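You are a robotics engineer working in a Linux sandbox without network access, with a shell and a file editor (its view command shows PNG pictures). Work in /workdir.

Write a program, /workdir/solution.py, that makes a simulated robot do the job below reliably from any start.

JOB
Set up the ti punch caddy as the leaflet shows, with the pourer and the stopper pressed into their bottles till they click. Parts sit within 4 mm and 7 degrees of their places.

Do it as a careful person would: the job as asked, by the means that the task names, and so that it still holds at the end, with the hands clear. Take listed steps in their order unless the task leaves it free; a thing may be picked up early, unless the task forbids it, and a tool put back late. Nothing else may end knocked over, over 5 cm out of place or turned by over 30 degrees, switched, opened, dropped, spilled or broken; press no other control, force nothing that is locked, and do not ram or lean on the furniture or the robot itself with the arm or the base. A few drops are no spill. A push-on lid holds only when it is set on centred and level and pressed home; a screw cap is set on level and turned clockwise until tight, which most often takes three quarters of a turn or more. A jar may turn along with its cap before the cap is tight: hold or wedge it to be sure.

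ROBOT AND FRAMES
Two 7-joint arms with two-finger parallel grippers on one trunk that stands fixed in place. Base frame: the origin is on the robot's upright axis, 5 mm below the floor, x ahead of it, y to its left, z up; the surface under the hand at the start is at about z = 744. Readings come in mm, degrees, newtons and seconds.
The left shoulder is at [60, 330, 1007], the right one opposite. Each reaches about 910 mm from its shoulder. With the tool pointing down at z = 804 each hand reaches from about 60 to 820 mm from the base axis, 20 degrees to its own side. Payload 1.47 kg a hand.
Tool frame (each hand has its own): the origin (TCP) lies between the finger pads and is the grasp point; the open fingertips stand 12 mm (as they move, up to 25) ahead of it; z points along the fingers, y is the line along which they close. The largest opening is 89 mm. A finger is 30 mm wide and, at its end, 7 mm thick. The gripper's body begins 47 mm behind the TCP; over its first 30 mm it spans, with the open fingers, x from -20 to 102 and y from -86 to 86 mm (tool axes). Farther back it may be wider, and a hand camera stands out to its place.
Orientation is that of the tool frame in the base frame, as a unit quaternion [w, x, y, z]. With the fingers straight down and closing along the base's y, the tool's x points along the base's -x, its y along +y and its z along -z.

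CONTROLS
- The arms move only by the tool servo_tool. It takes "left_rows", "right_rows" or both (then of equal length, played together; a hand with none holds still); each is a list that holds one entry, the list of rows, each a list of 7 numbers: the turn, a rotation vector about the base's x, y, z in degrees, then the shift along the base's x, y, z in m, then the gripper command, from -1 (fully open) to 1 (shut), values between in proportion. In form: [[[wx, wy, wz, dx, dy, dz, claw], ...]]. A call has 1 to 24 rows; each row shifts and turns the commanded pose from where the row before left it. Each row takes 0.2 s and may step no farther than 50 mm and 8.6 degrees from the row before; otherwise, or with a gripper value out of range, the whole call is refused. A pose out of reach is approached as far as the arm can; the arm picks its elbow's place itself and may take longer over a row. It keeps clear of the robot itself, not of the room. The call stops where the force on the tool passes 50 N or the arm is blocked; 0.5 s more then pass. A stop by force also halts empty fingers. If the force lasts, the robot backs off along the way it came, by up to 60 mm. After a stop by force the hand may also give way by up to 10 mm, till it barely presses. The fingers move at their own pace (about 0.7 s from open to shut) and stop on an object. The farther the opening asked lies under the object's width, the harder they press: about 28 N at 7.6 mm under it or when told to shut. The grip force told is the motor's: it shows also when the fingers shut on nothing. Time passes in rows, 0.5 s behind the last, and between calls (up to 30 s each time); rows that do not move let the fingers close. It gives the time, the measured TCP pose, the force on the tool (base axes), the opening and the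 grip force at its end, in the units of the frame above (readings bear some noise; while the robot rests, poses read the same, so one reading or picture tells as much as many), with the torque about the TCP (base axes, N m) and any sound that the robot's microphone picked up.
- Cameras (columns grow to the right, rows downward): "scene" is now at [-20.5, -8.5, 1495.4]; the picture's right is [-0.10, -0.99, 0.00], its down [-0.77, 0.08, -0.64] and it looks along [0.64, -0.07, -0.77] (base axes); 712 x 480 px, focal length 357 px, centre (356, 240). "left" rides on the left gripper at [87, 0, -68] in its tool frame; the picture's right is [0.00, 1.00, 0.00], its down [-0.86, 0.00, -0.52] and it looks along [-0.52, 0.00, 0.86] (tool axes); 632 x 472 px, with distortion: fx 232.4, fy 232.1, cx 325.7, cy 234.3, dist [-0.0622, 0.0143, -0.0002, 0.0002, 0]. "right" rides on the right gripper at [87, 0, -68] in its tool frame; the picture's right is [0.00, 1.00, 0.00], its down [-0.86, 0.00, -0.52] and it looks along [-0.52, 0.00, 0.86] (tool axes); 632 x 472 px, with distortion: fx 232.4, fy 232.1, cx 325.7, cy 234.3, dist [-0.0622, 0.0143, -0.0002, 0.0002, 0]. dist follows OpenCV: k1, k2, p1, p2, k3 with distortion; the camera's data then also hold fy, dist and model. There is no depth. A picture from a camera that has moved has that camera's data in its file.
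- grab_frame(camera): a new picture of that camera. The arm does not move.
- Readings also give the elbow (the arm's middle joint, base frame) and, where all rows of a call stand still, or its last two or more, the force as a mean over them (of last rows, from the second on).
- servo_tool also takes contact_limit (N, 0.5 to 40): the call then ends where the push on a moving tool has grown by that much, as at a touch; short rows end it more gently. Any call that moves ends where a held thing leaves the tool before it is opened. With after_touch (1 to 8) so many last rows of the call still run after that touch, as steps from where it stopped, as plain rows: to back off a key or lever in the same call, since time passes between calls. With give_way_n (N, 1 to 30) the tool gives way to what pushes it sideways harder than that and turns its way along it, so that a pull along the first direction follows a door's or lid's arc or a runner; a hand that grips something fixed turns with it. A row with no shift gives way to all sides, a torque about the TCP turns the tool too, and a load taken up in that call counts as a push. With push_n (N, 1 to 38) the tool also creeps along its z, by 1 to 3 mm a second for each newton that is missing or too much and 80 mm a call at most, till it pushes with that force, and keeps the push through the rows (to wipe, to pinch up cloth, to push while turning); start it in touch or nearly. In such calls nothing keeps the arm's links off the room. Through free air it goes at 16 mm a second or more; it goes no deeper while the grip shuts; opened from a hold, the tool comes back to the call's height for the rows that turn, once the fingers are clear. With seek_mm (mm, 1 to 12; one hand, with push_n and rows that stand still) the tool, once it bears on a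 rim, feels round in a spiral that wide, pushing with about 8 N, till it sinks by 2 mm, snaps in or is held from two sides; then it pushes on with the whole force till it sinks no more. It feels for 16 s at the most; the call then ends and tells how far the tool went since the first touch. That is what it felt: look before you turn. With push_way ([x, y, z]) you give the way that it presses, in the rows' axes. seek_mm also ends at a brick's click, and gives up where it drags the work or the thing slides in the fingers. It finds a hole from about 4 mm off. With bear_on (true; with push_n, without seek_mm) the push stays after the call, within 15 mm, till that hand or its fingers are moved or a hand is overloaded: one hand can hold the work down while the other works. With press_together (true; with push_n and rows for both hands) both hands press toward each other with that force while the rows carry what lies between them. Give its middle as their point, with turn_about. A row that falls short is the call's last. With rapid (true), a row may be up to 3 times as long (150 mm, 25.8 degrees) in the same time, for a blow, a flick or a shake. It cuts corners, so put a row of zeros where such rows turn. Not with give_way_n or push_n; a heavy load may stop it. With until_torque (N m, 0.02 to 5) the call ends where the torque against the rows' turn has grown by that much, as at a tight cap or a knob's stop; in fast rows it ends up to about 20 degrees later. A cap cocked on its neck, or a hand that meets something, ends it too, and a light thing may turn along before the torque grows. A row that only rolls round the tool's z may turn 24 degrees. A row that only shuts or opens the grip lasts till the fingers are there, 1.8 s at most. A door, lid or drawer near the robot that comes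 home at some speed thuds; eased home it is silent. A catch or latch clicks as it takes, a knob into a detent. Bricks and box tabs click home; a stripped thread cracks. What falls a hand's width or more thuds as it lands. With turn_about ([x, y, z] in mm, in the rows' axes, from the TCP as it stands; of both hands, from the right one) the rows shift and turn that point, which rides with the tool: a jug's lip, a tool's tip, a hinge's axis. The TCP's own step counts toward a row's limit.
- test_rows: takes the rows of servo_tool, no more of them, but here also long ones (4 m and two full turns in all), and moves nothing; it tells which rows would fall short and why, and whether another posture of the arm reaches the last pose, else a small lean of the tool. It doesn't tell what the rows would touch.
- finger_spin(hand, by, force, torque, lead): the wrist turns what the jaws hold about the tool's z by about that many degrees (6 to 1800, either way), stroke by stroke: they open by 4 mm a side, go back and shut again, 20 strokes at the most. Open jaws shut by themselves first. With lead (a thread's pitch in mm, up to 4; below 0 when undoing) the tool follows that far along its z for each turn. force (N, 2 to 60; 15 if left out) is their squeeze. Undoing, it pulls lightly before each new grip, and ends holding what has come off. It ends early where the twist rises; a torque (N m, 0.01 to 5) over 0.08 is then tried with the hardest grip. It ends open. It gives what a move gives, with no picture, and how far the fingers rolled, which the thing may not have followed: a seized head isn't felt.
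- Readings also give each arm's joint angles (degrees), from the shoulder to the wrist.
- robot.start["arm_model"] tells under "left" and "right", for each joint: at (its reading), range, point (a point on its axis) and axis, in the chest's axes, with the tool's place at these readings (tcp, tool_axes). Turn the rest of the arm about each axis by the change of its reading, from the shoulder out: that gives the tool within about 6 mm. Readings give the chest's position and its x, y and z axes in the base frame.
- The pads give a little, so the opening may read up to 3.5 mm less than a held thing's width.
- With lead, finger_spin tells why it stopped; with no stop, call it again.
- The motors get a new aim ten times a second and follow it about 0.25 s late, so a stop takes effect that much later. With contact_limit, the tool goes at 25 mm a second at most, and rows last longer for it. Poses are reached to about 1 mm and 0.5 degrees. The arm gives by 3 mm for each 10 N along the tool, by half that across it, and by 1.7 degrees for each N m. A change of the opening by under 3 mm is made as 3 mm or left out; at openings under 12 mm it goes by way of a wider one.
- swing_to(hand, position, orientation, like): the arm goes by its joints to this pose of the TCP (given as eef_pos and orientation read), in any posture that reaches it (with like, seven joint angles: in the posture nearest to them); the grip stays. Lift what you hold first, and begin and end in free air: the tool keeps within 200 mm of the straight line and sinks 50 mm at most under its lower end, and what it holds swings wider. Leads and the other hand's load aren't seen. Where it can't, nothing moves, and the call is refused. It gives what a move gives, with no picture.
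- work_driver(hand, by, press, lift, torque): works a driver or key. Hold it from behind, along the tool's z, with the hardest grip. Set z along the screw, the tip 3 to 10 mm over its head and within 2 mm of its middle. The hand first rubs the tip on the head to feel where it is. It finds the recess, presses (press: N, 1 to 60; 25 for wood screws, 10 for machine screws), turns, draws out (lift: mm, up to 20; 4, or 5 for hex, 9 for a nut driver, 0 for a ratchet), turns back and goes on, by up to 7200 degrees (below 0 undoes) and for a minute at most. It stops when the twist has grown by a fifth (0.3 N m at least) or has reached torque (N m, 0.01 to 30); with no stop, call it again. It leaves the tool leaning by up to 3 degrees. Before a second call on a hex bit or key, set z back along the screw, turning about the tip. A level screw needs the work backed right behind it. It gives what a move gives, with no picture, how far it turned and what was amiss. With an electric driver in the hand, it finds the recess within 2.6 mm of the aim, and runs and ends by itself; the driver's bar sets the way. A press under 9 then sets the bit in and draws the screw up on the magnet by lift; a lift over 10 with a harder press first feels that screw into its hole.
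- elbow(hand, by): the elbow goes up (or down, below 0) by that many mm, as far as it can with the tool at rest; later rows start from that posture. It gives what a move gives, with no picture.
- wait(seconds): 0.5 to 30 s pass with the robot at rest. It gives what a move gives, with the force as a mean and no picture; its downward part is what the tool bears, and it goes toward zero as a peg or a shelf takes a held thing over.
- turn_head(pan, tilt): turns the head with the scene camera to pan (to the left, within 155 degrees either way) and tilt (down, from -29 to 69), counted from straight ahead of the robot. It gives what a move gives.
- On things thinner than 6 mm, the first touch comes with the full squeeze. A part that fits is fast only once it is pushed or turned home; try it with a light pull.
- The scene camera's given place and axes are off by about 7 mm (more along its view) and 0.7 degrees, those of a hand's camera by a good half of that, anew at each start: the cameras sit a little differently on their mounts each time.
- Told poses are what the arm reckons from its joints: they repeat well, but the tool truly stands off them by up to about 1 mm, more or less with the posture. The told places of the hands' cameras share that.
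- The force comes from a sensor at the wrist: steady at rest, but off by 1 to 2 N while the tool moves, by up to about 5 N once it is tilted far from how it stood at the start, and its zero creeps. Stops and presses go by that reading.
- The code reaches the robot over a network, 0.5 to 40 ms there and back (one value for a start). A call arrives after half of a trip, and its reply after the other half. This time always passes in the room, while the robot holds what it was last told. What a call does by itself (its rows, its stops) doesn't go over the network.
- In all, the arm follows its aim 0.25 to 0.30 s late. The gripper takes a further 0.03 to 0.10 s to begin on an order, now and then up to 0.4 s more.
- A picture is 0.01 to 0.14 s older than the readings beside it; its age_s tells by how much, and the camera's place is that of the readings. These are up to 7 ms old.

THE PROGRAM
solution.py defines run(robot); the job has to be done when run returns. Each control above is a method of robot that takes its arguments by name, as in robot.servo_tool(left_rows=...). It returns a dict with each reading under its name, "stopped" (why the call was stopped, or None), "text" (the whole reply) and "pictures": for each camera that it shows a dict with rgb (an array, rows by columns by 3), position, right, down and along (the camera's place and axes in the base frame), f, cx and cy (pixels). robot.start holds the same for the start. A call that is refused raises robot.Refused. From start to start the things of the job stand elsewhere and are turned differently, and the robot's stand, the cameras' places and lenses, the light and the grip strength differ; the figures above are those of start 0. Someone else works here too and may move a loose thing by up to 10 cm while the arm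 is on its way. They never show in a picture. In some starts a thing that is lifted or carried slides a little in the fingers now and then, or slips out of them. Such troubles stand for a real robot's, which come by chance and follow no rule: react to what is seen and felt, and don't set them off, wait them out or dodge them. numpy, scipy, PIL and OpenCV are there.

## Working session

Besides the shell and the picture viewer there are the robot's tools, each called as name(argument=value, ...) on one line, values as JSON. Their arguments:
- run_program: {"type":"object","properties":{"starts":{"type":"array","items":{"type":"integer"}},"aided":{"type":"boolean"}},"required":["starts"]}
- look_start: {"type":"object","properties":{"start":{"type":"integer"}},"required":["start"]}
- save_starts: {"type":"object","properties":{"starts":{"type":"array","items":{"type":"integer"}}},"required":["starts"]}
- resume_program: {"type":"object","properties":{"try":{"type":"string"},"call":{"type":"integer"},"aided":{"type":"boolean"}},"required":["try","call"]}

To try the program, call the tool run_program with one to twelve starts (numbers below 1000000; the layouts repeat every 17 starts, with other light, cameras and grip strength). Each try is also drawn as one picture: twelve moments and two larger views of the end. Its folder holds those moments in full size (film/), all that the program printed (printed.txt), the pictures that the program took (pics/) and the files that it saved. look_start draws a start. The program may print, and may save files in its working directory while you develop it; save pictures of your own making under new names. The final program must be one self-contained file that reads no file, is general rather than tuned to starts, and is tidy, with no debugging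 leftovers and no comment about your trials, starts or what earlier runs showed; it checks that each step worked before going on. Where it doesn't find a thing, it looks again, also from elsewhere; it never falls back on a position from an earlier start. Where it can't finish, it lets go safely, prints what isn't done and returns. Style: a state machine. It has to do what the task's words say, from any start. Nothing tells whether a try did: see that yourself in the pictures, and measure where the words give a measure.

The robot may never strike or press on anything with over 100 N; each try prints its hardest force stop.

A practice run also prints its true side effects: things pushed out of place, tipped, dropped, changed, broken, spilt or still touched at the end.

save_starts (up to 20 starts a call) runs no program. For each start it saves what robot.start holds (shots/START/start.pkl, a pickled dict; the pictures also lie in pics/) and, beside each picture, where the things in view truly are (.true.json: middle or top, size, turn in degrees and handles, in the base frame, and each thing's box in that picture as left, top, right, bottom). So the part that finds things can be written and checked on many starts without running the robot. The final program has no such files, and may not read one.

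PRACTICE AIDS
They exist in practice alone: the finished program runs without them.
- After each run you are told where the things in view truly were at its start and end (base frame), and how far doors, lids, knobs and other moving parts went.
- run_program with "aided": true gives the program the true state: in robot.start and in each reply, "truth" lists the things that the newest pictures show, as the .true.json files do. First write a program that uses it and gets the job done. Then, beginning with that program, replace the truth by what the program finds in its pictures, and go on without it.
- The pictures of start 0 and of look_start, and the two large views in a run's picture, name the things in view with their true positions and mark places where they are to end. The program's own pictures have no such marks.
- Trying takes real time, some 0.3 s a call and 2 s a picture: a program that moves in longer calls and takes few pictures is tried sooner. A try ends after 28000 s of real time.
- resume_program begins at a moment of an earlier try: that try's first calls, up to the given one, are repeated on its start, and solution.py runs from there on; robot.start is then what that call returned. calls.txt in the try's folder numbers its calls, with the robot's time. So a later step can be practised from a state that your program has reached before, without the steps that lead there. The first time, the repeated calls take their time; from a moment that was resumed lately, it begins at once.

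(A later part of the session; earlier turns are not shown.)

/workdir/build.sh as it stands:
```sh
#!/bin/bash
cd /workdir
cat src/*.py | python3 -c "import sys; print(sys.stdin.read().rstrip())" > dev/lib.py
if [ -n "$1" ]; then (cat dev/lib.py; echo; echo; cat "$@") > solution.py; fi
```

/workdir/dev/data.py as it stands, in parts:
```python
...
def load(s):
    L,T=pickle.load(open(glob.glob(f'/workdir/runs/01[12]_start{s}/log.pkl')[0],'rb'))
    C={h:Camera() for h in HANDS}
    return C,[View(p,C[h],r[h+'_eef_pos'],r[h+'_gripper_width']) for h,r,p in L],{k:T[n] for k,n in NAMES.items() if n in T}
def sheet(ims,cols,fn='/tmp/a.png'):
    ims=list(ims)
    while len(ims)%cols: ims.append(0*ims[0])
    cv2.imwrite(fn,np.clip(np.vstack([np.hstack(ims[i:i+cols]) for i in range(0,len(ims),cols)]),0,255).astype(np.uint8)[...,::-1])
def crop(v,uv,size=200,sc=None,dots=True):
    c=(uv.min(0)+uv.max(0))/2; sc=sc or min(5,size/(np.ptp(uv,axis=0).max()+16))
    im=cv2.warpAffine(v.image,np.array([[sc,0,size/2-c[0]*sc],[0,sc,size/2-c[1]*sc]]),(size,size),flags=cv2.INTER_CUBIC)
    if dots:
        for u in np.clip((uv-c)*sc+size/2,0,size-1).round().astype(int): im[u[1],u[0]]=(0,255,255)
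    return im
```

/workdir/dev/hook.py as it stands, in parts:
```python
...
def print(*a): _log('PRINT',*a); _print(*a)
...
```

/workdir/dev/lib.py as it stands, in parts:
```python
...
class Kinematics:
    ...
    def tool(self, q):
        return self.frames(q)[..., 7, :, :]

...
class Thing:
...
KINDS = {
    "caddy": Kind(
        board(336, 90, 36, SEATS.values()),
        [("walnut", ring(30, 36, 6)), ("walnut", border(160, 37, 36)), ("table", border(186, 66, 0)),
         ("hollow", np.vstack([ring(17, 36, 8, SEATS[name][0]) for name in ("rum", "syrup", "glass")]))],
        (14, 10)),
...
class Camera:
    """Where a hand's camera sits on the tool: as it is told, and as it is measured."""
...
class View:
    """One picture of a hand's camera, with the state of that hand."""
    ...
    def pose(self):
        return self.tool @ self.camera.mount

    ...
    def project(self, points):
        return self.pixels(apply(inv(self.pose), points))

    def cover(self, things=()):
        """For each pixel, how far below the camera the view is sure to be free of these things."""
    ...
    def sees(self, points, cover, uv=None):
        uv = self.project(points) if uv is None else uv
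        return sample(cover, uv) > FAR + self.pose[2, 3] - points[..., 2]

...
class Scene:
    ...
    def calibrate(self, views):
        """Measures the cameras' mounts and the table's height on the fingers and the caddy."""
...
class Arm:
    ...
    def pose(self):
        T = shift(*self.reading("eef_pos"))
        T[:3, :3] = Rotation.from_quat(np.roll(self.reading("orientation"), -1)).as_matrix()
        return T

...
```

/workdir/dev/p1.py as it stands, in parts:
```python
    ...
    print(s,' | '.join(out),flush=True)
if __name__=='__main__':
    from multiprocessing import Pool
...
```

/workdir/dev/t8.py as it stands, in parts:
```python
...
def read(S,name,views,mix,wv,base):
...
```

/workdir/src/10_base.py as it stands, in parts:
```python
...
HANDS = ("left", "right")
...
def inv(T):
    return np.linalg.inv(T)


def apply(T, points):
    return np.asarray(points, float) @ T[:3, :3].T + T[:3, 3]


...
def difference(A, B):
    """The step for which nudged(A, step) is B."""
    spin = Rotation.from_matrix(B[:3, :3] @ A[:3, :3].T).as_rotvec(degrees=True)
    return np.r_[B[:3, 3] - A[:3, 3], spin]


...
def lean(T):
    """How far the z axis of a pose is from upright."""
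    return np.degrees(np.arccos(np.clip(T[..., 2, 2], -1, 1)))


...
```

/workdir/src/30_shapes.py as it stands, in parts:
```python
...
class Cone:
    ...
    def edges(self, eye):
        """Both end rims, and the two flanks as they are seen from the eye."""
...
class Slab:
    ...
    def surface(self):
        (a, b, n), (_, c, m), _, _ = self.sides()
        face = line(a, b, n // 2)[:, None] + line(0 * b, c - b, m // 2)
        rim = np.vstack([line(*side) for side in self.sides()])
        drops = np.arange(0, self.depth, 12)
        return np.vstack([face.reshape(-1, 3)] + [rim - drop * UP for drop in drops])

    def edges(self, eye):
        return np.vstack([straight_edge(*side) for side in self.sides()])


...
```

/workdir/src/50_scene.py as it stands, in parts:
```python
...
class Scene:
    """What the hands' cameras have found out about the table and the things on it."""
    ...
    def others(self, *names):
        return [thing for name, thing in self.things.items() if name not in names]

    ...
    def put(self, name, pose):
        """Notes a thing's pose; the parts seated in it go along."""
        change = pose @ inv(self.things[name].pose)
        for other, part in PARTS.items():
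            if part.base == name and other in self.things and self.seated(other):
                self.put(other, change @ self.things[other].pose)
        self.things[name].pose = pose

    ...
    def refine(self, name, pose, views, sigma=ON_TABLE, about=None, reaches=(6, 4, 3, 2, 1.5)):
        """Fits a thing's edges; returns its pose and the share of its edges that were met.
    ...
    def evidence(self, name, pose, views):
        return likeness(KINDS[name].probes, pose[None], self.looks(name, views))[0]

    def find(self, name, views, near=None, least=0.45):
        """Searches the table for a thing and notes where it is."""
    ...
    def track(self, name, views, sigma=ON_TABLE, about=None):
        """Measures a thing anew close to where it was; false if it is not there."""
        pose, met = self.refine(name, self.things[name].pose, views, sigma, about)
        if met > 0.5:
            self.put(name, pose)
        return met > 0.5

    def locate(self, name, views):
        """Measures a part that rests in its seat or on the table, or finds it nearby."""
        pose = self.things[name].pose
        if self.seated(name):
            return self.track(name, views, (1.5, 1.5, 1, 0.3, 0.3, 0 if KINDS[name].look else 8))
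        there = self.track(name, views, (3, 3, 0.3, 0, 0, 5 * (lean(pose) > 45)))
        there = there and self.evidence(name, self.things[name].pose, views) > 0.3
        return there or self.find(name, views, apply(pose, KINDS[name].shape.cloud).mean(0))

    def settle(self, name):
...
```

```bash
cd /workdir && python3 - <<'E'
import re
def sub(f,a,b):
    s=open(f).read(); assert s.count(a)==1,(f,a,s.count(a)); open(f,'w').write(s.replace(a,b))
sub('src/30_shapes.py',"drops = np.arange(0, self.depth, 12)","drops = np.linspace(0, self.depth, round(1.2 + self.depth / 12))")
sub('src/50_scene.py','''        there = self.track(name, views, (3, 3, 0.3, 0, 0, 5 * (lean(pose) > 45)))
        there = there and self.evidence(name, self.things[name].pose, views) > 0.3
        return there or self.find(name, views, apply(pose, KINDS[name].shape.cloud).mean(0))
''','''        fitted, met = self.refine(name, pose, views, (3, 3, 0.3, 0, 0, 5 * (lean(pose) > 45)))
        if met > 0.75 or (met > 0.5 and self.evidence(name, fitted, views) > 0.3):
            self.put(name, fitted)
            return True
        return self.find(name, views, apply(pose, KINDS[name].shape.cloud).mean(0), least=0.6)
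''')
E
cat > dev/sub.py <<'E'
def sub(f,a,b):
    import glob
    f=glob.glob(f'/workdir/src/{f}*')[0] if '/' not in f else f
    s=open(f).read(); assert s.count(a)==1,(f,a,s.count(a)); open(f,'w').write(s.replace(a,b))
E
cat > dev/r.py <<'E'
from data import *
from PIL import Image
class Run:
    def __init__(s,tag):
        s.d=sorted(glob.glob(f'/workdir/runs/*{tag}' if '_' in tag else f'/workdir/runs/*_start{tag}'))[-1]
        s.V,s.F,s.M,s.table,s.outline,s.final,s.replies=pickle.load(open(s.d+'/log.pkl','rb'))
        s.files=[f for f in sorted(glob.glob(s.d+'/pics/*.png'),key=lambda f:int(f.split('/')[-1].split('_')[0])) if '/000_' not in f and 'scene' not in f]
        s.C={h:Camera() for h in HANDS}
        for h in HANDS: s.C[h].mount=s.M[h]
    @lru_cache(None)
    def view(s,i):
        h,p,pos,w,truth,n=s.V[i]; p=dict(p,rgb=np.array(Image.open(s.files[i]).convert('RGB')))
        v=View(p,s.C[h],pos,w); v.truth=truth; v.index=i; return v
    def scene(s,k=None):
        S=Scene(); S.cameras,S.table,S.outline=s.C,s.table,s.outline
        S.things={n:Thing(KINDS[n],p) for n,p in (s.final if k is None else s.F[k][6]).items()}
        return S
    def crops(s,k,size=260,last=3,pose=None):
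        name,p0,vi,a,kw,res,_=s.F[k]; S=s.scene(k); out=[]; P=res[0] if pose is None else pose
        for i in vi[-last:]:
            v=s.view(i); e=(KINDS[name].look or KINDS[name].shape).edges(apply(inv(P),v.pose[:3,3])); W=apply(P,e[:,:3])
            ok=v.sees(W,v.cover(S.others(name))); uv=v.project(W[ok] if ok.sum()>3 else W)
            im=crop(v,uv,size,sc=min(5,size/(np.ptp(np.clip(v.project(W),0,632),axis=0).max()+30))); cv2.putText(im,f'{k} {name} v{i}',(3,14),0,.45,(255,255,255)); out.append(im)
        return out
if __name__=='__main__':
    ims=[]
    for a in sys.argv[1:]:
        tag,ks=a.split(':'); R=Run(tag)
        for k in ks.split(','): ims+=[R.view(int(k[1:])).image] if k[0]=='v' else R.crops(int(k))
    sheet(ims,min(len(ims),5 if ims[0].shape[0]<400 else 2))
E
./build.sh dev/hook.py
```

```text
(no output)
```

run_program(starts=[6,9], aided=true)

```text
start 6: the program ran to its end; ended at 111 s after 75 calls; force stops 0; side effects: none; picture: runs/014_start6/film.png
truly, at the start (base frame, mm): punch caddy middle [637.0, 8.0, 762.0], turned -90.0 degrees; small rum bottle middle [770.0, 56.0, 828.0], turned -57.0 degrees; small syrup bottle middle [641.0, -301.0, 805.0], turned -129.0 degrees; serving lime middle [719.0, -318.0, 755.0], turned -92.0 degrees; small punch glass middle [756.0, 297.0, 778.0], turned 176.0 degrees; forked swizzle stick middle [756.0, -170.0, 751.0], turned -70.0 degrees; rum pourer middle [454.0, -74.0, 755.0], turned -123.0 degrees; syrup stopper middle [471.0, -178.0, 755.0], turned 143.0 degrees; drying block middle [543.0, 0.0, 758.0], turned -89.0 degrees
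truly, at the end (base frame, mm): punch caddy middle [637.0, 8.0, 762.0], turned -90.0 degrees; small rum bottle middle [638.0, 130.0, 842.0], turned -91.0 degrees; small syrup bottle middle [641.0, -301.0, 805.0], turned -129.0 degrees; serving lime middle [719.0, -318.0, 755.0], turned -92.0 degrees; small punch glass middle [756.0, 297.0, 778.0], turned 176.0 degrees; forked swizzle stick middle [756.0, -170.0, 751.0], turned -70.0 degrees; rum pourer middle [638.0, 131.0, 950.0], turned -108.0 degrees; syrup stopper middle [471.0, -178.0, 755.0], turned 143.0 degrees
No way found to set the pourer.
Not done: pourer, syrup, stopper, lime, glass, stick.
time 111 calls 75 pics 21 cpu 16

start 9: the program ran to its end; ended at 100 s after 66 calls; force stops 0; side effects: none; picture: runs/014_start9/film.png
truly, at the start (base frame, mm): punch caddy middle [759.0, -75.0, 762.0], turned -97.0 degrees; small rum bottle middle [533.0, 249.0, 828.0], turned -156.0 degrees; small syrup bottle middle [606.0, -160.0, 805.0], turned -64.0 degrees; serving lime middle [738.0, -334.0, 755.0], turned -150.0 degrees; small punch glass middle [732.0, 183.0, 778.0], turned -179.0 degrees; forked swizzle stick middle [495.0, 23.0, 752.0], turned 100.0 degrees; rum pourer middle [676.0, 251.0, 755.0], turned 105.0 degrees; syrup stopper middle [613.0, 232.0, 755.0], turned 78.0 degrees; drying block middle [582.0, 19.0, 758.0], turned -90.0 degrees
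truly, at the end (base frame, mm): punch caddy middle [759.0, -75.0, 762.0], turned -97.0 degrees; small rum bottle middle [774.0, 45.0, 842.0], turned -101.0 degrees; small syrup bottle middle [606.0, -160.0, 805.0], turned -64.0 degrees; serving lime middle [738.0, -334.0, 755.0], turned -150.0 degrees; small punch glass middle [732.0, 183.0, 778.0], turned -179.0 degrees; forked swizzle stick middle [495.0, 23.0, 752.0], turned 100.0 degrees; rum pourer middle [774.0, 46.0, 950.0], turned -161.0 degrees; syrup stopper middle [613.0, 232.0, 755.0], turned 78.0 degrees
No way found to set the pourer.
Not done: pourer, syrup, stopper, lime, glass, stick.
time 100 calls 66 pics 18 cpu 20
```

```bash
cd /workdir && sed -n '/CHOOSE None/,$p' runs/014_start6/log.txt; sed -n '/CHOOSE None/,$p' runs/014_start9/log.txt | grep -v -e swing -e servo
```

```text
[20 26s] CHOOSE None
[20 26s] PLAN rum
[20 26s]   plan rum left cost 0.1 w 24.8 -15/15 > -49/15 [770.5  57.2 741.7] [637.8 130.7 755.7]
[20 26s] REACH rum
[21 37s]     servo l [0. 0. 0.]  p [420.2, 380.0, 1110.2] f [0.1, 0.0, 0.7] w 40.4 
[22 40s]     swing l 1.0  p [687.4, 126.3, 994.0] f [0.4, -0.4, 0.2] w 40.4 
[23 41s]     swing l 1.0  p [753.5, 62.3, 964.7] f [0.7, 0.0, -0.1] w 40.4 
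[24 41s]   search rum [958.5 -90.5 767.5] 0.45
[24 41s]   fit 10 rum [8] d [-0.3 -1.7  0.3  0.   0.  -0. ] met 0.90 ev 0.13 TRUE-err [ 0.2 -0.5 -1. ] yaw 1 tilt 0/0
[24 41s] GRASP rum
[25 43s]     servo l [  5.1  -3.7 -18.9]  p [758.7, 57.9, 945.5] f [0.0, -0.2, 0.2] w 40.4 
[26 45s]     servo l [  8.7  -1.6 -33.5] {'contact_limit': 4} p [767.6, 56.1, 912.3] f [-0.4, 0.5, 0.1] w 40.4 
[27 47s]     servo l [0. 0. 0.]  p [767.5, 56.1, 912.2] f [-0.1, 0.1, 0.4] w 24.4 
[27 47s] CARRY rum
[28 48s]     servo l [ 0. -0. 14.]  p [767.4, 56.7, 926.4] f [0.2, -0.4, -2.9] w 24.4 
[29 48s]   fit 11 rum [9] d [-1.2  0.4 -0.2  0.2  0.4  0. ] met 0.73 ev 0.14 TRUE-err [-0.8  0.  -1.1] yaw 1 tilt 1/0
[30 49s]     swing l 1.0  p [734.2, 75.7, 963.9] f [0.3, -0.4, -3.6] w 24.4 
[31 50s]     swing l 1.0  p [636.3, 133.1, 963.8] f [0.1, 0.0, -3.6] w 24.4 
[31 50s] LOWER rum
[32 50s]   fit 12 rum [10] d [ 0.2 -1.   0.2 -0.5 -0.2  0. ] met 0.57 ev 0.24 TRUE-err [-0.1 -0.6 -0.5] yaw 1 tilt 1/1
[32 50s]   fit 13 caddy [10] d [-0.6 -2.   0.3 -0.  -0.  -0.1] met 0.88 ev 0.70 TRUE-err [ 0.5 -0.5 -1. ] yaw -0 tilt 0/0
[33 52s]     servo l [-0.  -2.7 -7.5]  p [636.2, 129.8, 957.0] f [0.1, 0.1, -4.1] w 24.4 
[34 52s]     servo l [ 0.1  0.6 -2.7]  p [636.4, 131.3, 954.2] f [0.0, -0.4, -3.6] w 24.4 
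[35 56s]     servo l [ -0.1  -0.9 -28.4] {'contact_limit': 3} p [636.7, 130.1, 926.7] f [0.0, -0.2, -2.2] w 24.4 stopped in row 12 (left hand): the force on the tool changed by as much as was asked; the commanded pose now lies on the row's line, as far along as the tool got
[35 56s] RELEASE rum
[36 57s]     servo l [0. 0. 0.]  p [636.7, 130.1, 926.7] f [-0.1, -0.4, 0.0] w 40.8 
[37 58s]     servo l [-2.5  3.  14.5]  p [634.3, 132.6, 941.4] f [0.1, -0.3, -0.2] w 40.8 
[38 59s]     servo l [-6.7  7.9 38.6]  p [627.0, 140.2, 979.7] f [0.3, -0.1, -0.2] w 40.8 
[38 59s] INSPECT rum
[40 61s]     swing l 1.0  p [529.3, 249.3, 979.8] f [0.4, -0.5, 0.3] w 40.8 
[41 62s]     swing l 1.0  p [529.0, 249.3, 929.6] f [0.1, -0.6, 0.3] w 40.8 
[42 62s]   fit 14 caddy [11, 12] d [ 0.1  0.2 -0.  -0.   0.   0. ] met 0.89 ev 0.66 TRUE-err [ 0.6 -0.3 -1. ] yaw 0 tilt 0/0
[42 62s]   fit 15 rum [11, 12] d [-0.2  1.7  0.6  0.2  0.1  0. ] met 0.86 ev 0.66 TRUE-err [-0.5  0.2 -0.4] yaw 1 tilt 0/0
[42 62s]   label rum False misturn 0.0 TRUE-err [-0.5  0.2 -0.4] yaw 1 tilt 0/0
[43 64s]     swing l 2.0  p [486.4, 88.9, 930.6] f [0.0, -0.1, 0.2] w 40.8 
[44 64s]   fit 16 caddy [11, 12, 13] d [-0.1  0.3 -0.  -0.   0.  -0.1] met 0.87 ev 0.66 TRUE-err [ 0.5  0.  -1. ] yaw -0 tilt 0/0
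[44 64s]   fit 17 rum [11, 12, 13] d [-0.3 -0.7  0.7  0.1 -0.1 -0. ] met 0.78 ev 0.67 TRUE-err [-0.8 -0.3  0.4] yaw 1 tilt 0/0
[44 64s]   label rum False misturn -1.0 TRUE-err [-0.8 -0.3  0.4] yaw -0 tilt 0/0
[45 66s]     swing l 6.0  p [578.3, 197.5, 949.0] f [0.0, -0.6, 0.0] w 40.8 
[46 68s]     swing l 1.0  p [624.2, 252.6, 958.9] f [0.2, -0.4, -0.4] w 40.8 
[47 68s]   fit 18 caddy [12, 13, 14] d [-1.1 -0.5 -0.  -0.   0.   0. ] met 0.89 ev 0.68 TRUE-err [-0.6 -0.5 -1. ] yaw -0 tilt 0/0
[47 68s]   fit 19 rum [12, 13, 14] d [ 1.7  1.3 -0.1 -0.  -0.1 -0. ] met 0.76 ev 0.76 TRUE-err [-0.4  0.6  0.3] yaw 0 tilt 0/0
[47 68s]   label rum False misturn 1.0 TRUE-err [-0.4  0.6  0.3] yaw 2 tilt 0/0
[48 69s]     swing l 1.0  p [595.7, 145.4, 998.9] f [-0.7, 0.3, -1.0] w 40.8 
[49 71s]     swing l 1.0  p [569.8, 41.3, 958.2] f [0.0, -0.3, -0.2] w 40.8 
[50 71s]   fit 20 caddy [13, 14, 15] d [ 0.6  0.5 -0.   0.   0.   0. ] met 0.89 ev 0.68 TRUE-err [-0. -0. -1.] yaw -0 tilt 0/0
[50 71s]   fit 21 rum [13, 14, 15] d [-0.7 -1.5 -0.  -0.  -0.  -0. ] met 0.76 ev 0.70 TRUE-err [-0.7 -0.5  0.3] yaw 2 tilt 0/0
[50 71s]   label rum True misturn -2.0 TRUE-err [-0.7 -0.5  0.3] yaw -1 tilt 0/0
[50 71s] CHOOSE rum
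[50 71s] PLAN pourer
[50 71s]   plan pourer right cost 3.3 w 25.6 -34/0 > 107/-90 [472.2 -85.  754.4] [637.2 129.2 927.3]
[50 71s] REACH pourer
[51 74s]     swing l 1.0  p [420.3, 381.3, 1110.3] f [0.3, 0.1, 0.8] w 40.8 
[52 75s]     servo r [0. 0. 0.]  p [419.6, -380.1, 1109.8] f [-0.8, 0.9, -0.1] w 41.5 
[53 77s]     swing r 2.0  p [461.1, -77.6, 824.3] f [-0.3, -0.1, 0.1] w 41.5 
[54 77s]   fit 22 pourer [16] d [-0.9 -0.5 -0.1 -0.  -0.  -0.5] met 0.66 ev 0.83 TRUE-err [-0.2  1.3 -1.7] yaw -1 tilt 90/90
[54 77s] GRASP pourer
[55 78s]     servo r [ -0.5  -0.5 -19.7]  p [460.9, -78.2, 805.0] f [-0.4, -0.1, 0.5] w 41.5 
[56 80s]     servo r [ -0.3   0.1 -35.4] {'contact_limit': 4} p [461.3, -78.1, 770.2] f [-0.1, 0.6, 0.4] w 41.5 
[57 82s]     servo r [0. 0. 0.]  p [461.2, -78.0, 770.2] f [-0.1, 0.1, 0.1] w 25.6 
[57 82s] CARRY pourer
[58 84s]     servo r [ 0. -0. 49.]  p [461.4, -78.7, 819.2] f [-0.1, -0.1, 0.2] w 25.6 
[59 84s]   fit 23 pourer [17] d [-1.5  1.5 -1.7  0.9  1.2 -0.4] met 0.68 ev 0.67 TRUE-err [-1.4  1.2 -2.9] yaw 0 tilt 89/90
[60 86s]     swing r 0.0  p [596.8, 65.0, 1010.0] f [1.2, 0.1, 0.3] w 25.6 
[61 88s]     swing r 1.0  p [641.6, 113.0, 969.5] f [1.7, 0.1, 0.4] w 25.6 
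[61 88s] LOWER pourer
[62 88s]   fit 24 pourer [18] d [-0.  -0.5 -0.4 -0.8 -1.3 -0. ] met 0.65 ev 0.76 TRUE-err [-0.6  2.4  0.9] yaw -0 tilt 2/2
[62 88s]   fit 25 rum [18] d [ 2.1 -2.1  0.3  0.   0.   0. ] met 0.59 ev 0.13 TRUE-err [ 1.4 -2.6  0.6] yaw -1 tilt 0/0
[63 88s]     servo r [ 3.  -2.2 -3.9]  p [645.1, 110.5, 966.5] f [1.7, 0.6, -0.1] w 25.6 
[64 89s]     servo r [-0.5  0.3 -2.9]  p [645.1, 110.7, 963.5] f [1.3, 0.2, 0.4] w 25.6 
[65 91s]     servo r [ -0.5   0.1 -22.4] {'contact_limit': 3} p [644.0, 110.9, 957.1] f [1.8, 0.5, 1.1] w 25.6 stopped in row 5 (right hand): the force on the tool changed by as much as was asked; the commanded pose now lies on the row's line, as far along as the tool got
[66 97s]     servo r [0. 0. 0.] {'seek_mm': 4} p [642.5, 114.9, 940.9] f [1.1, 0.6, 1.9] w 25.6 stopped in row 2 (right hand): it sank and bears again, or is held from two sides; the commanded pose is now the measured one the right tool went since the first touch=[-1.8, 4.2, -16.3]
[66 97s] RELEASE pourer
[67 99s]     servo r [0. 0. 0.]  p [642.4, 115.0, 940.8] f [1.3, 0.4, 0.6] w 41.2 
[68 100s]     servo r [  4.4 -14.4  -0.2]  p [647.0, 100.2, 941.1] f [1.8, 0.1, 0.8] w 41.2 
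[69 101s]     servo r [ 11.6 -38.3  -0.6]  p [658.4, 61.9, 940.2] f [1.0, 0.0, 0.8] w 41.2 
[69 101s] INSPECT pourer
[71 102s]     swing r 1.0  p [643.0, 39.2, 1006.9] f [0.6, -0.1, 0.7] w 41.2 
[72 104s]     swing r 2.0  p [613.3, -6.1, 1006.3] f [-0.2, 0.7, 0.0] w 41.2 
[73 105s]     swing r 2.0  p [598.0, -28.8, 1006.7] f [-0.3, 1.0, 0.0] w 41.2 
[74 105s]   fit 26 caddy [19, 20] d [ 0.9  0.5  0.  -0.  -0.   0.2] met 0.91 ev 0.66 TRUE-err [ 0.9  0.5 -1. ] yaw 0 tilt 0/0
[74 105s]   fit 27 pourer [19, 20] d [-1.9  2.7 -0.7  0.2 -0.1 -6.3] met 0.73 ev 0.54 TRUE-err [ 0.2  0.2 -1.4] yaw -3 tilt 0/0
[74 105s] PLAN pourer
[74 105s] PRINT No way found to set the pourer.
[74 105s] FINISH pourer
[75 111s]     swing r 0.0  p [419.2, -380.5, 1110.4] f [-1.0, 1.2, -0.3] w 41.2 
[75 111s] PRINT Not done: pourer, syrup, stopper, lime, glass, stick.
[75 111s] PRINT time 111 calls 75 pics 21 cpu 16
[20 26s] CHOOSE None
[20 26s] PLAN rum
[20 26s]   plan rum left cost 0.5 w 24.8 -30/30 > 27/30 [533.4 249.7 743.5] [775.5  46.1 757.5]
[20 26s] REACH rum
[23 39s]   search rum [327.4 216.5 769.3] 0.41
[23 39s]   fit 10 rum [8] d [-0.1 -1.6  0.1  0.  -0.  -0. ] met 0.86 ev 0.05 TRUE-err [ 0.3 -0.8  0.5] yaw 1 tilt 0/0
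[23 39s] GRASP rum
[26 44s] CARRY rum
[28 45s]   fit 11 rum [9] d [-0.4  0.2  2.   0.5  0.2  0.1] met 0.95 ev 0.13 TRUE-err [ 0.4 -0.2  2.6] yaw 2 tilt 1/0
[30 49s] LOWER rum
[31 49s]   fit 12 rum [10] d [-0.3  0.1 -0.3  0.   0.1 -0. ] met 0.96 ev 0.16 TRUE-err [0.1 0.3 2. ] yaw 2 tilt 0/0
[31 49s]   fit 13 caddy [10] d [-0.5  0.1  0.6 -0.  -0.   0.1] met 0.97 ev 0.81 TRUE-err [0.8 0.9 1.1] yaw -0 tilt 0/0
[34 54s] RELEASE rum
[37 58s] INSPECT rum
[41 60s]   fit 14 caddy [11, 12] d [-0.9  2.1 -0.  -0.   0.  -0.1] met 0.73 ev 0.77 TRUE-err [-0.1  3.1  1.1] yaw -0 tilt 0/0
[41 60s]   fit 15 rum [11, 12] d [-0.6  0.7 -2.5  0.1  0.3 -0. ] met 0.62 ev 0.65 TRUE-err [-1.   3.8 -1.4] yaw 2 tilt 0/0
[41 60s]   label rum True misturn -0.2 TRUE-err [-1.   3.8 -1.4] yaw 2 tilt 0/0
[41 60s] CHOOSE rum
[41 60s] PLAN pourer
[41 60s]   plan pourer left cost 7.7 w 25.6 15/0 > 40/90 [655.5 245.3 756.1] [774.5  48.7 925.6]
[41 60s] REACH pourer
[45 64s]   fit 16 pourer [13] d [-0.1  1.2 -0.  -0.  -0.  -1.4] met 0.63 ev 0.72 TRUE-err [0.5 0.2 0.2] yaw -1 tilt 90/90
[45 64s] GRASP pourer
[48 70s] CARRY pourer
[50 72s]   fit 17 pourer [14] d [-0.5 -0.4 -1.   1.  -4.2  0.1] met 0.55 ev 0.68 TRUE-err [ 0.  -1.   0.2] yaw 6 tilt 86/90
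[52 76s] LOWER pourer
[53 76s]   fit 18 pourer [15] d [-0.2 -0.2  0.2 -0.6 -0.5  0.3] met 0.72 ev 0.26 TRUE-err [ 0.2 -0.3  0.7] yaw 2 tilt 1/4
[53 76s]   fit 19 rum [15] d [-0.5  0.3  0.   0.   0.  -0. ] met 0.34 ev 0.14 TRUE-err [-1.5  4.1 -1.3] yaw 2 tilt 0/0
[56 80s] RELEASE pourer
[59 83s] INSPECT pourer
[65 90s]   fit 20 caddy [16, 17] d [ 3.1 -0.9 -0.   0.   0.   0.2] met 0.90 ev 0.82 TRUE-err [3.  2.1 1.1] yaw -0 tilt 0/0
[65 90s]   fit 21 pourer [16, 17] d [-2.3 -1.2  1.5 -0.1 -0.  10.1] met 0.79 ev 0.44 TRUE-err [ 1.9  0.8 -1.2] yaw -1 tilt 0/0
[65 90s] PLAN pourer
[65 90s] PRINT No way found to set the pourer.
[65 90s] FINISH pourer
[66 100s] PRINT Not done: pourer, syrup, stopper, lime, glass, stick.
[66 100s] PRINT time 100 calls 66 pics 18 cpu 20
```

View /workdir/runs/014_start6/film.png

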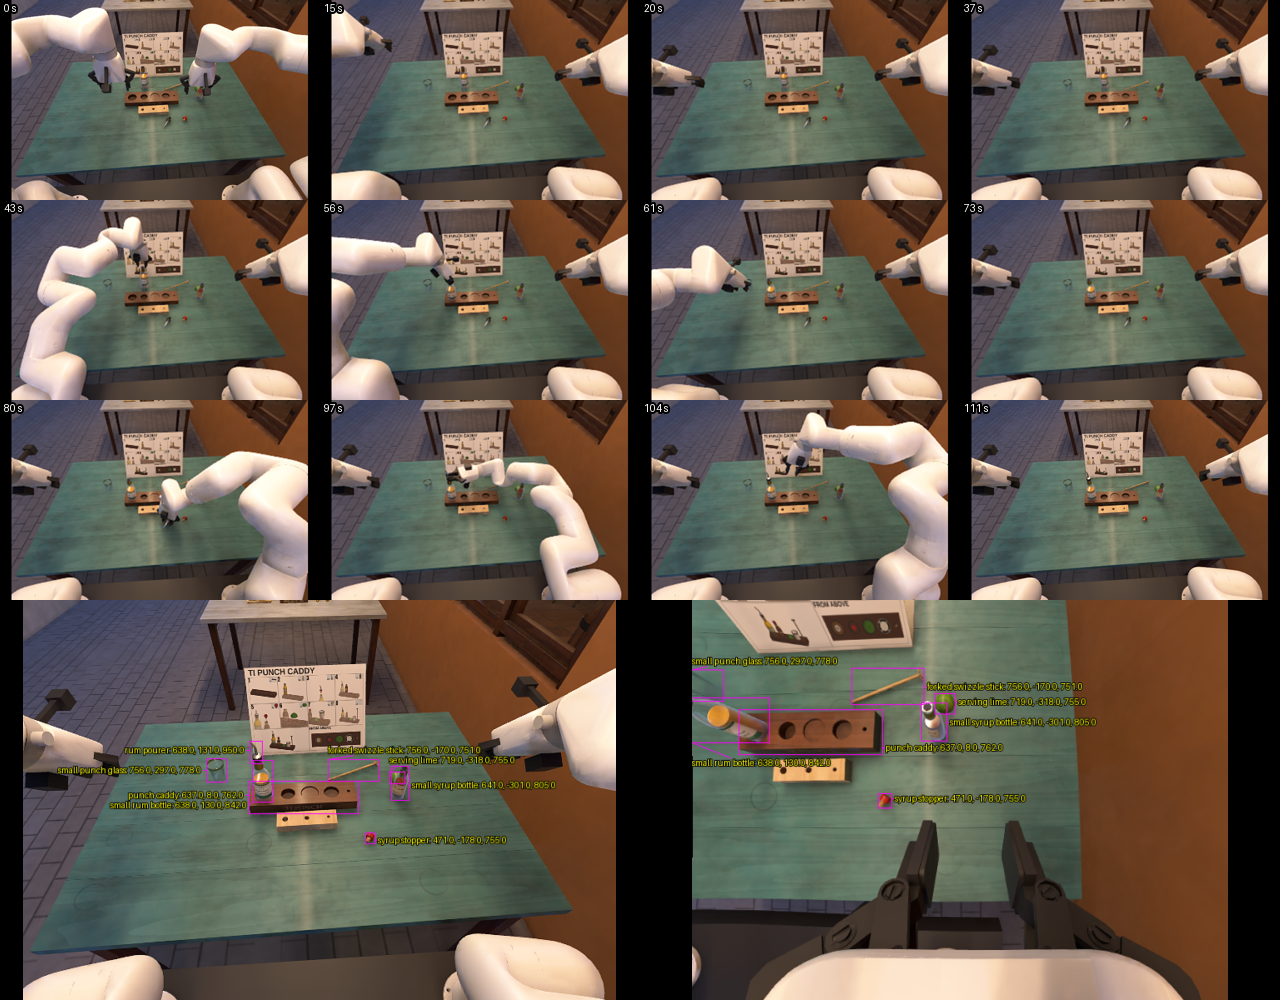

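```bash
cd /workdir/dev && python3 r.py 6:11,12,15,22,23,24,25,27 9:15,17,18,19 && cp /tmp/a.png /tmp/b.png && python3 r.py 6:v18,v12 9:v15,v12
```

```text
(no output)
```

View /tmp/b.png

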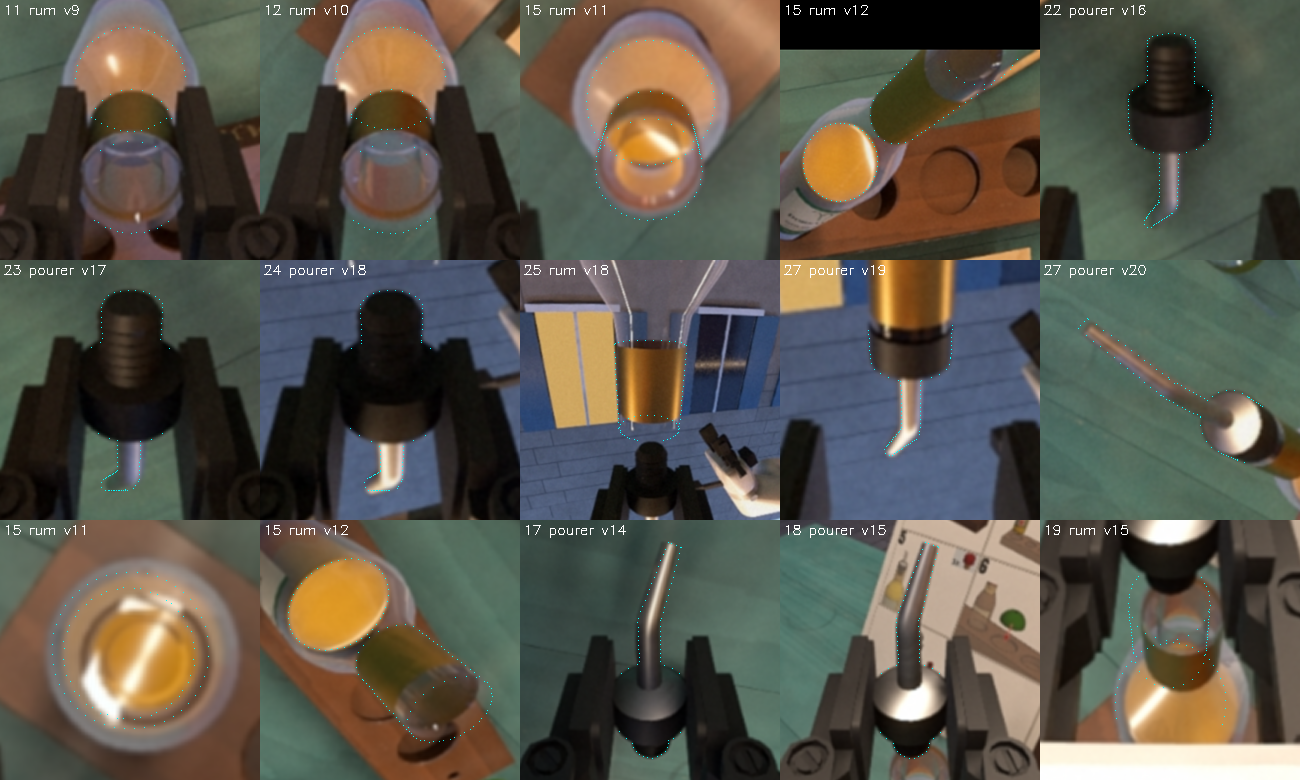

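View /tmp/a.png

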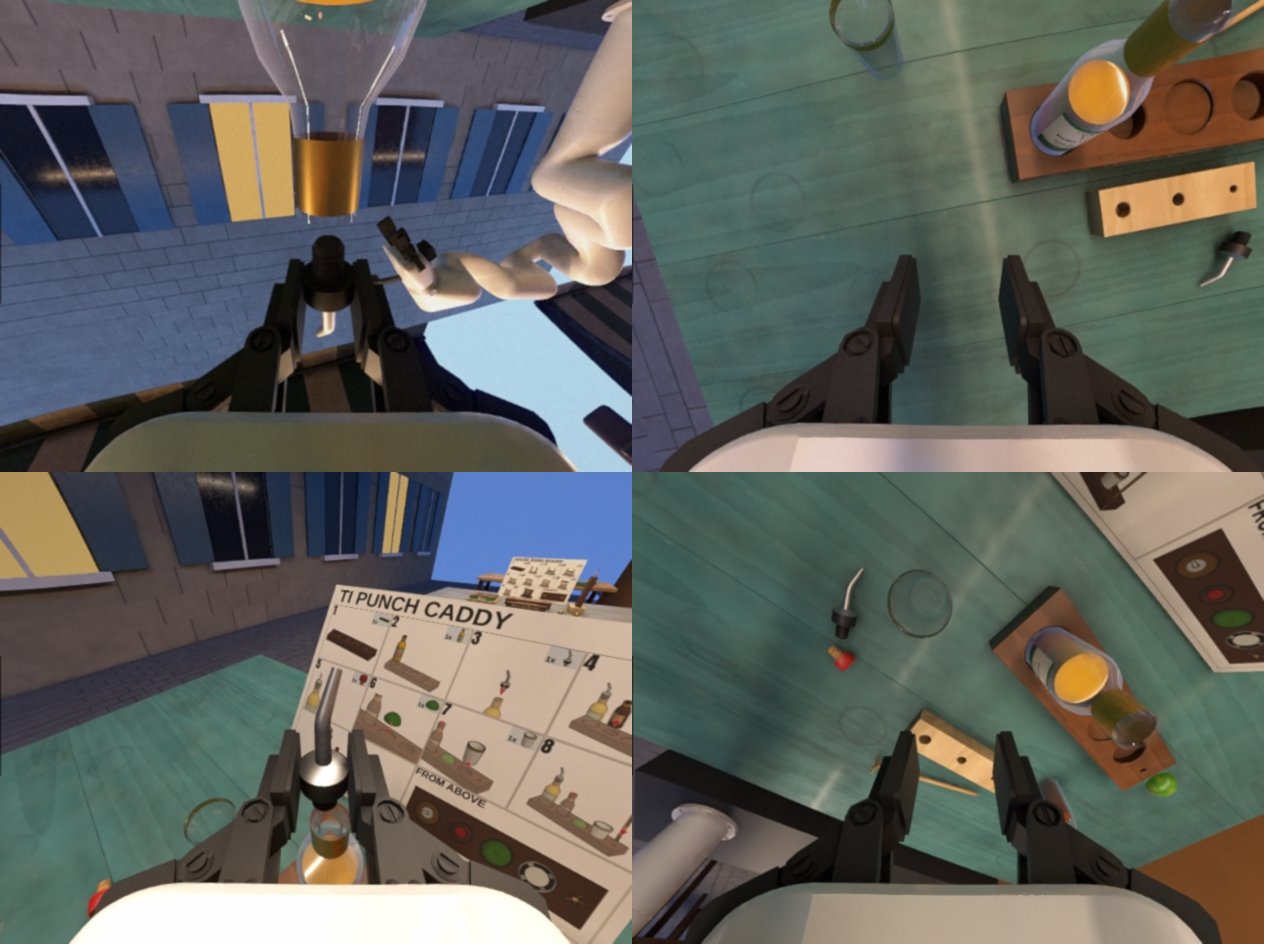

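```bash
cd /workdir/dev && cat > e1.py <<'E'
from r import *
for tag in sys.argv[1:]:
    R=Run(tag); S=R.scene(); P=R.F[1][6]['caddy']
    V=[R.view(i) for i in range(len(R.V))]
    def show():
        out=[]
        for v in V:
            p=R.V[v.index][1]; d=np.array(p['position'])-(v.tool@v.camera.told)[:3,3]
            Q,met=S.refine('caddy',P,[v],(8,8,8,0,0,3))
            out.append((v.index,R.V[v.index][0][0],d,p.get('age_s'),difference(P,Q)[[0,1,2,5]],round(met,2)))
        return out
    a=show()
    good=[v for v,x in zip(V,a) if x[-1]>.75]
    M={h:c.mount for h,c in S.cameras.items()}
    S.calibrate(good); P=S.things['caddy'].pose
    print({h:difference(M[h],c.mount) for h,c in S.cameras.items()})
    for x,y in zip(a,show()): print(*x,'|',*y[-2:])
E
python3 e1.py 9 6
```

```text
{'left': array([ 0.13,  0.  ,  0.03,  0.  , -0.07, -0.01]), 'right': array([ 0.04, -0.01,  0.03,  0.01, -0.04, -0.01])}
0 l [0.88 0.53 0.06] 0.131 [-0.    0.13  0.46  0.02] 0.9 | [0.12 0.16 0.56 0.04] 0.89
1 l [ 0.7  -0.49  0.27] 0.13 [-2.03 -2.3   3.53 -0.73] 0.97 | [-1.99 -2.11  3.53 -0.73] 0.96
2 l [ 0.45 -0.19  0.16] 0.115 [ 1.56 -1.56 -0.57 -0.13] 0.93 | [ 1.72 -1.29 -0.98 -0.14] 0.93
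3 l [ 0.66 -0.02  0.1 ] 0.116 [ 1.46 -0.16 -2.76 -0.15] 0.9 | [ 1.57 -0.08 -3.05 -0.14] 0.91
4 r [-0.53 -0.25  0.09] 0.125 [ 0.86  1.01 -2.21  0.2 ] 0.88 | [ 0.97  1.11 -2.1   0.21] 0.87
5 r [-0.4  -0.43 -0.16] 0.131 [ 0.47  0.22 -0.34  0.03] 0.9 | [ 0.7   0.23 -0.27  0.04] 0.91
6 r [-0.38 -0.67  0.36] 0.122 [-0.7   0.19 -0.95 -0.01] 0.97 | [-0.46  0.24 -1.09  0.02] 0.97
7 r [-0.22 -0.27  0.03] 0.133 [ 0.63  0.63 -0.81  0.03] 0.91 | [ 0.79  0.83 -1.02  0.05] 0.91
8 l [ 0.22  0.04 -0.03] 0.137 [ 0.16 -1.4   0.85  0.  ] 1.0 | [ 0.23 -1.11  0.75 -0.05] 1.0
9 l [ 0.61 -0.46 -0.16] 0.115 [-0.98 -1.39  0.05 -0.03] 1.0 | [-0.81 -1.09  0.01 -0.03] 1.0
10 l [0.56 0.44 0.01] 0.121 [-0.6   0.18  0.83  0.21] 0.97 | [-0.35  0.15  1.06  0.21] 0.97
11 l [ 0.47  0.22 -0.14] 0.129 [-1.71 -0.11  0.03  0.03] 0.9 | [-1.48 -0.15  0.23  0.05] 0.9
12 l [ 0.41  0.41 -0.52] 0.12 [-2.23  0.59 -4.76  0.02] 0.93 | [-1.9   0.67 -4.48  0.04] 0.93
13 l [ 0.44  0.25 -0.34] 0.119 [-0.   -0.02  0.02 -0.15] 0.17 | [ 0.    0.01 -0.01 -0.25] 0.17
14 l [ 0.19  0.21 -0.35] 0.128 [0. 0. 0. 0.] 0.0 | [0. 0. 0. 0.] 0.0
15 l [0.24 0.46 0.46] 0.124 [0. 0. 0. 0.] 0.0 | [0. 0. 0. 0.] 0.0
16 l [0.18 0.25 0.52] 0.113 [ 0.8   1.54 -3.15  0.14] 1.0 | [ 1.04  1.48 -3.28  0.13] 1.0
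17 l [ 0.73 -0.08  0.31] 0.111 [ 1.87  0.26 -0.43  0.14] 0.9 | [ 2.06  0.4  -0.47  0.15] 0.91
{'left': array([ 0.  , -0.22,  0.02, -0.05, -0.02, -0.09]), 'right': array([ 0.1 ,  0.03,  0.06, -0.01, -0.08,  0.01])}
0 l [0.52 0.38 0.14] 0.031 [-0.28 -1.37 -2.05  0.  ] 0.91 | [ 0.55 -0.92 -1.73  0.01] 0.9
1 l [ 0.28 -1.32 -0.19] 0.034 [-1.45 -1.28 -2.99 -0.28] 0.84 | [-1.14 -0.5  -3.23 -0.28] 0.86
2 l [ 0.66 -0.09 -0.28] 0.047 [ 0.26 -0.43  0.95 -0.15] 0.96 | [ 0.54  0.61  0.72 -0.11] 0.96
3 l [0.66 0.2  0.01] 0.039 [ 1.19 -1.18 -1.93 -0.14] 0.95 | [ 1.72  0.18 -1.2  -0.11] 0.93
4 r [-0.39  0.13 -0.22] 0.045 [-0.13 -2.51  0.36  0.01] 0.85 | [ 0.02 -1.19  0.32 -0.02] 0.84
5 r [-1.03  0.84 -0.5 ] 0.048 [-1.05  0.14 -2.33  0.15] 0.92 | [-0.92  1.33 -2.32  0.11] 0.94
6 r [-0.22 -0.29  0.21] 0.026 [-0.05  0.19  0.7   0.08] 0.93 | [ 0.13  1.24 -0.01  0.05] 0.94
7 r [-0.16 -0.36  0.3 ] 0.025 [ 0.49  0.79 -1.2   0.12] 0.92 | [ 0.62  2.04 -1.78  0.07] 0.92
8 l [ 0.57 -0.09 -0.29] 0.032 [-1.05 -1.44 -0.23  0.02] 0.93 | [-0.44 -0.42 -0.25  0.04] 0.94
9 l [ 1.08 -0.17 -0.1 ] 0.039 [-1.52 -1.47  0.03  0.08] 0.88 | [-0.82 -0.4   0.06  0.09] 0.88
10 l [ 0.29 -0.28 -0.03] 0.051 [-0.5  -1.86  0.54 -0.14] 0.87 | [ 0.01 -0.64  0.3  -0.08] 0.86
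11 l [ 0.39 -0.21 -0.17] 0.039 [-1.2  -1.87  0.13  0.18] 0.87 | [-0.69 -0.64 -0.12  0.24] 0.87
12 l [ 0.53 -0.18  0.04] 0.04 [-0.4  -2.26 -0.64 -0.15] 0.88 | [ 0.31 -0.91 -0.62 -0.1 ] 0.88
13 l [ 0.61 -0.1  -0.26] 0.041 [-0.54 -1.38  0.44 -0.23] 0.89 | [-0.07 -0.08  0.1  -0.16] 0.89
14 l [ 0.48  0.17 -0.62] 0.033 [-1.85 -2.15  0.12 -0.04] 0.89 | [-0.93 -0.88  0.03  0.05] 0.89
15 l [ 0.71 -0.35 -0.26] 0.03 [-1.07 -1.55  0.1  -0.04] 0.87 | [-0.6  -0.21 -0.2   0.04] 0.88
16 r [-0.37  0.12  0.46] 0.042 [-0.92  4.98  1.34  0.14] 0.84 | [ 0.12  0.12 -0.06  0.09] 0.83
17 r [-0.4   0.16  0.55] 0.052 [-0.02  0.   -0.    0.1 ] 0.9 | [ 1.61 -1.96 -2.41  0.06] 0.88
18 r [ 0.09 -0.4   0.39] 0.031 [0. 0. 0. 0.] 0.0 | [0. 0. 0. 0.] 0.0
19 r [ 0.33 -0.82  0.5 ] 0.025 [0. 0. 0. 0.] 0.0 | [0. 0. 0. 0.] 0.0
20 r [-0.2  -0.11  0.32] 0.022 [-0.09 -0.9   0.78  0.12] 0.93 | [0.15 0.18 0.44 0.08] 0.93
```

```bash
cd /workdir/dev && cat > e2.py <<'E'
from r import *
R=Run('9'); S=R.scene(14); ims=[]
for i in (12,16):
    v=R.view(i); print(v.truth['punch caddy'], R.V[i][1])
    uv=[]
    for n in('caddy','rum','glass','block'):
        P=S.things[n].pose; e=(KINDS[n].look or KINDS[n].shape).edges(apply(inv(P),v.pose[:3,3])); W=apply(P,e[:,:3]); uv.append(v.project(W[v.sees(W,v.cover(S.others(n)))]))
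    ims.append(crop(v,np.vstack(uv),800))
sheet(ims,2)
E
python3 e2.py
```

```text
{'name': 'punch caddy', 'centre': [759.0, -75.0, 762.0], 'size': [336.0, 90.0, 38.0], 'yaw': -97.0, 'tilt': 0, 'foot_top_z': [743.0, 781.0]} {'position': array([ 776.5,  178.7, 1023.4]), 'right': array([ 0.61, -0.79,  0.  ]), 'down': array([-0.68, -0.52,  0.52]), 'along': array([-0.41, -0.32, -0.86]), 'f': 232.4, 'cx': 325.7, 'cy': 234.3, 'fy': 232.1, 'dist': array([-0.06,  0.01, -0.  ,  0.  ,  0.  ]), 'model': 'radial', 'age_s': 0.12, 'rgb': None}
{'name': 'punch caddy', 'centre': [759.0, -75.0, 762.0], 'size': [336.0, 90.0, 38.0], 'yaw': -97.0, 'tilt': 0, 'foot_top_z': [743.0, 781.0]} {'position': array([ 675.1,  -36.7, 1041.6]), 'right': array([ 0.64, -0.77, -0.01]), 'down': array([-0.46, -0.37, -0.81]), 'along': array([ 0.62,  0.53, -0.58]), 'f': 232.4, 'cx': 325.7, 'cy': 234.3, 'fy': 232.1, 'dist': array([-0.06,  0.01, -0.  ,  0.  ,  0.  ]), 'model': 'radial', 'age_s': 0.113, 'rgb': None}
```

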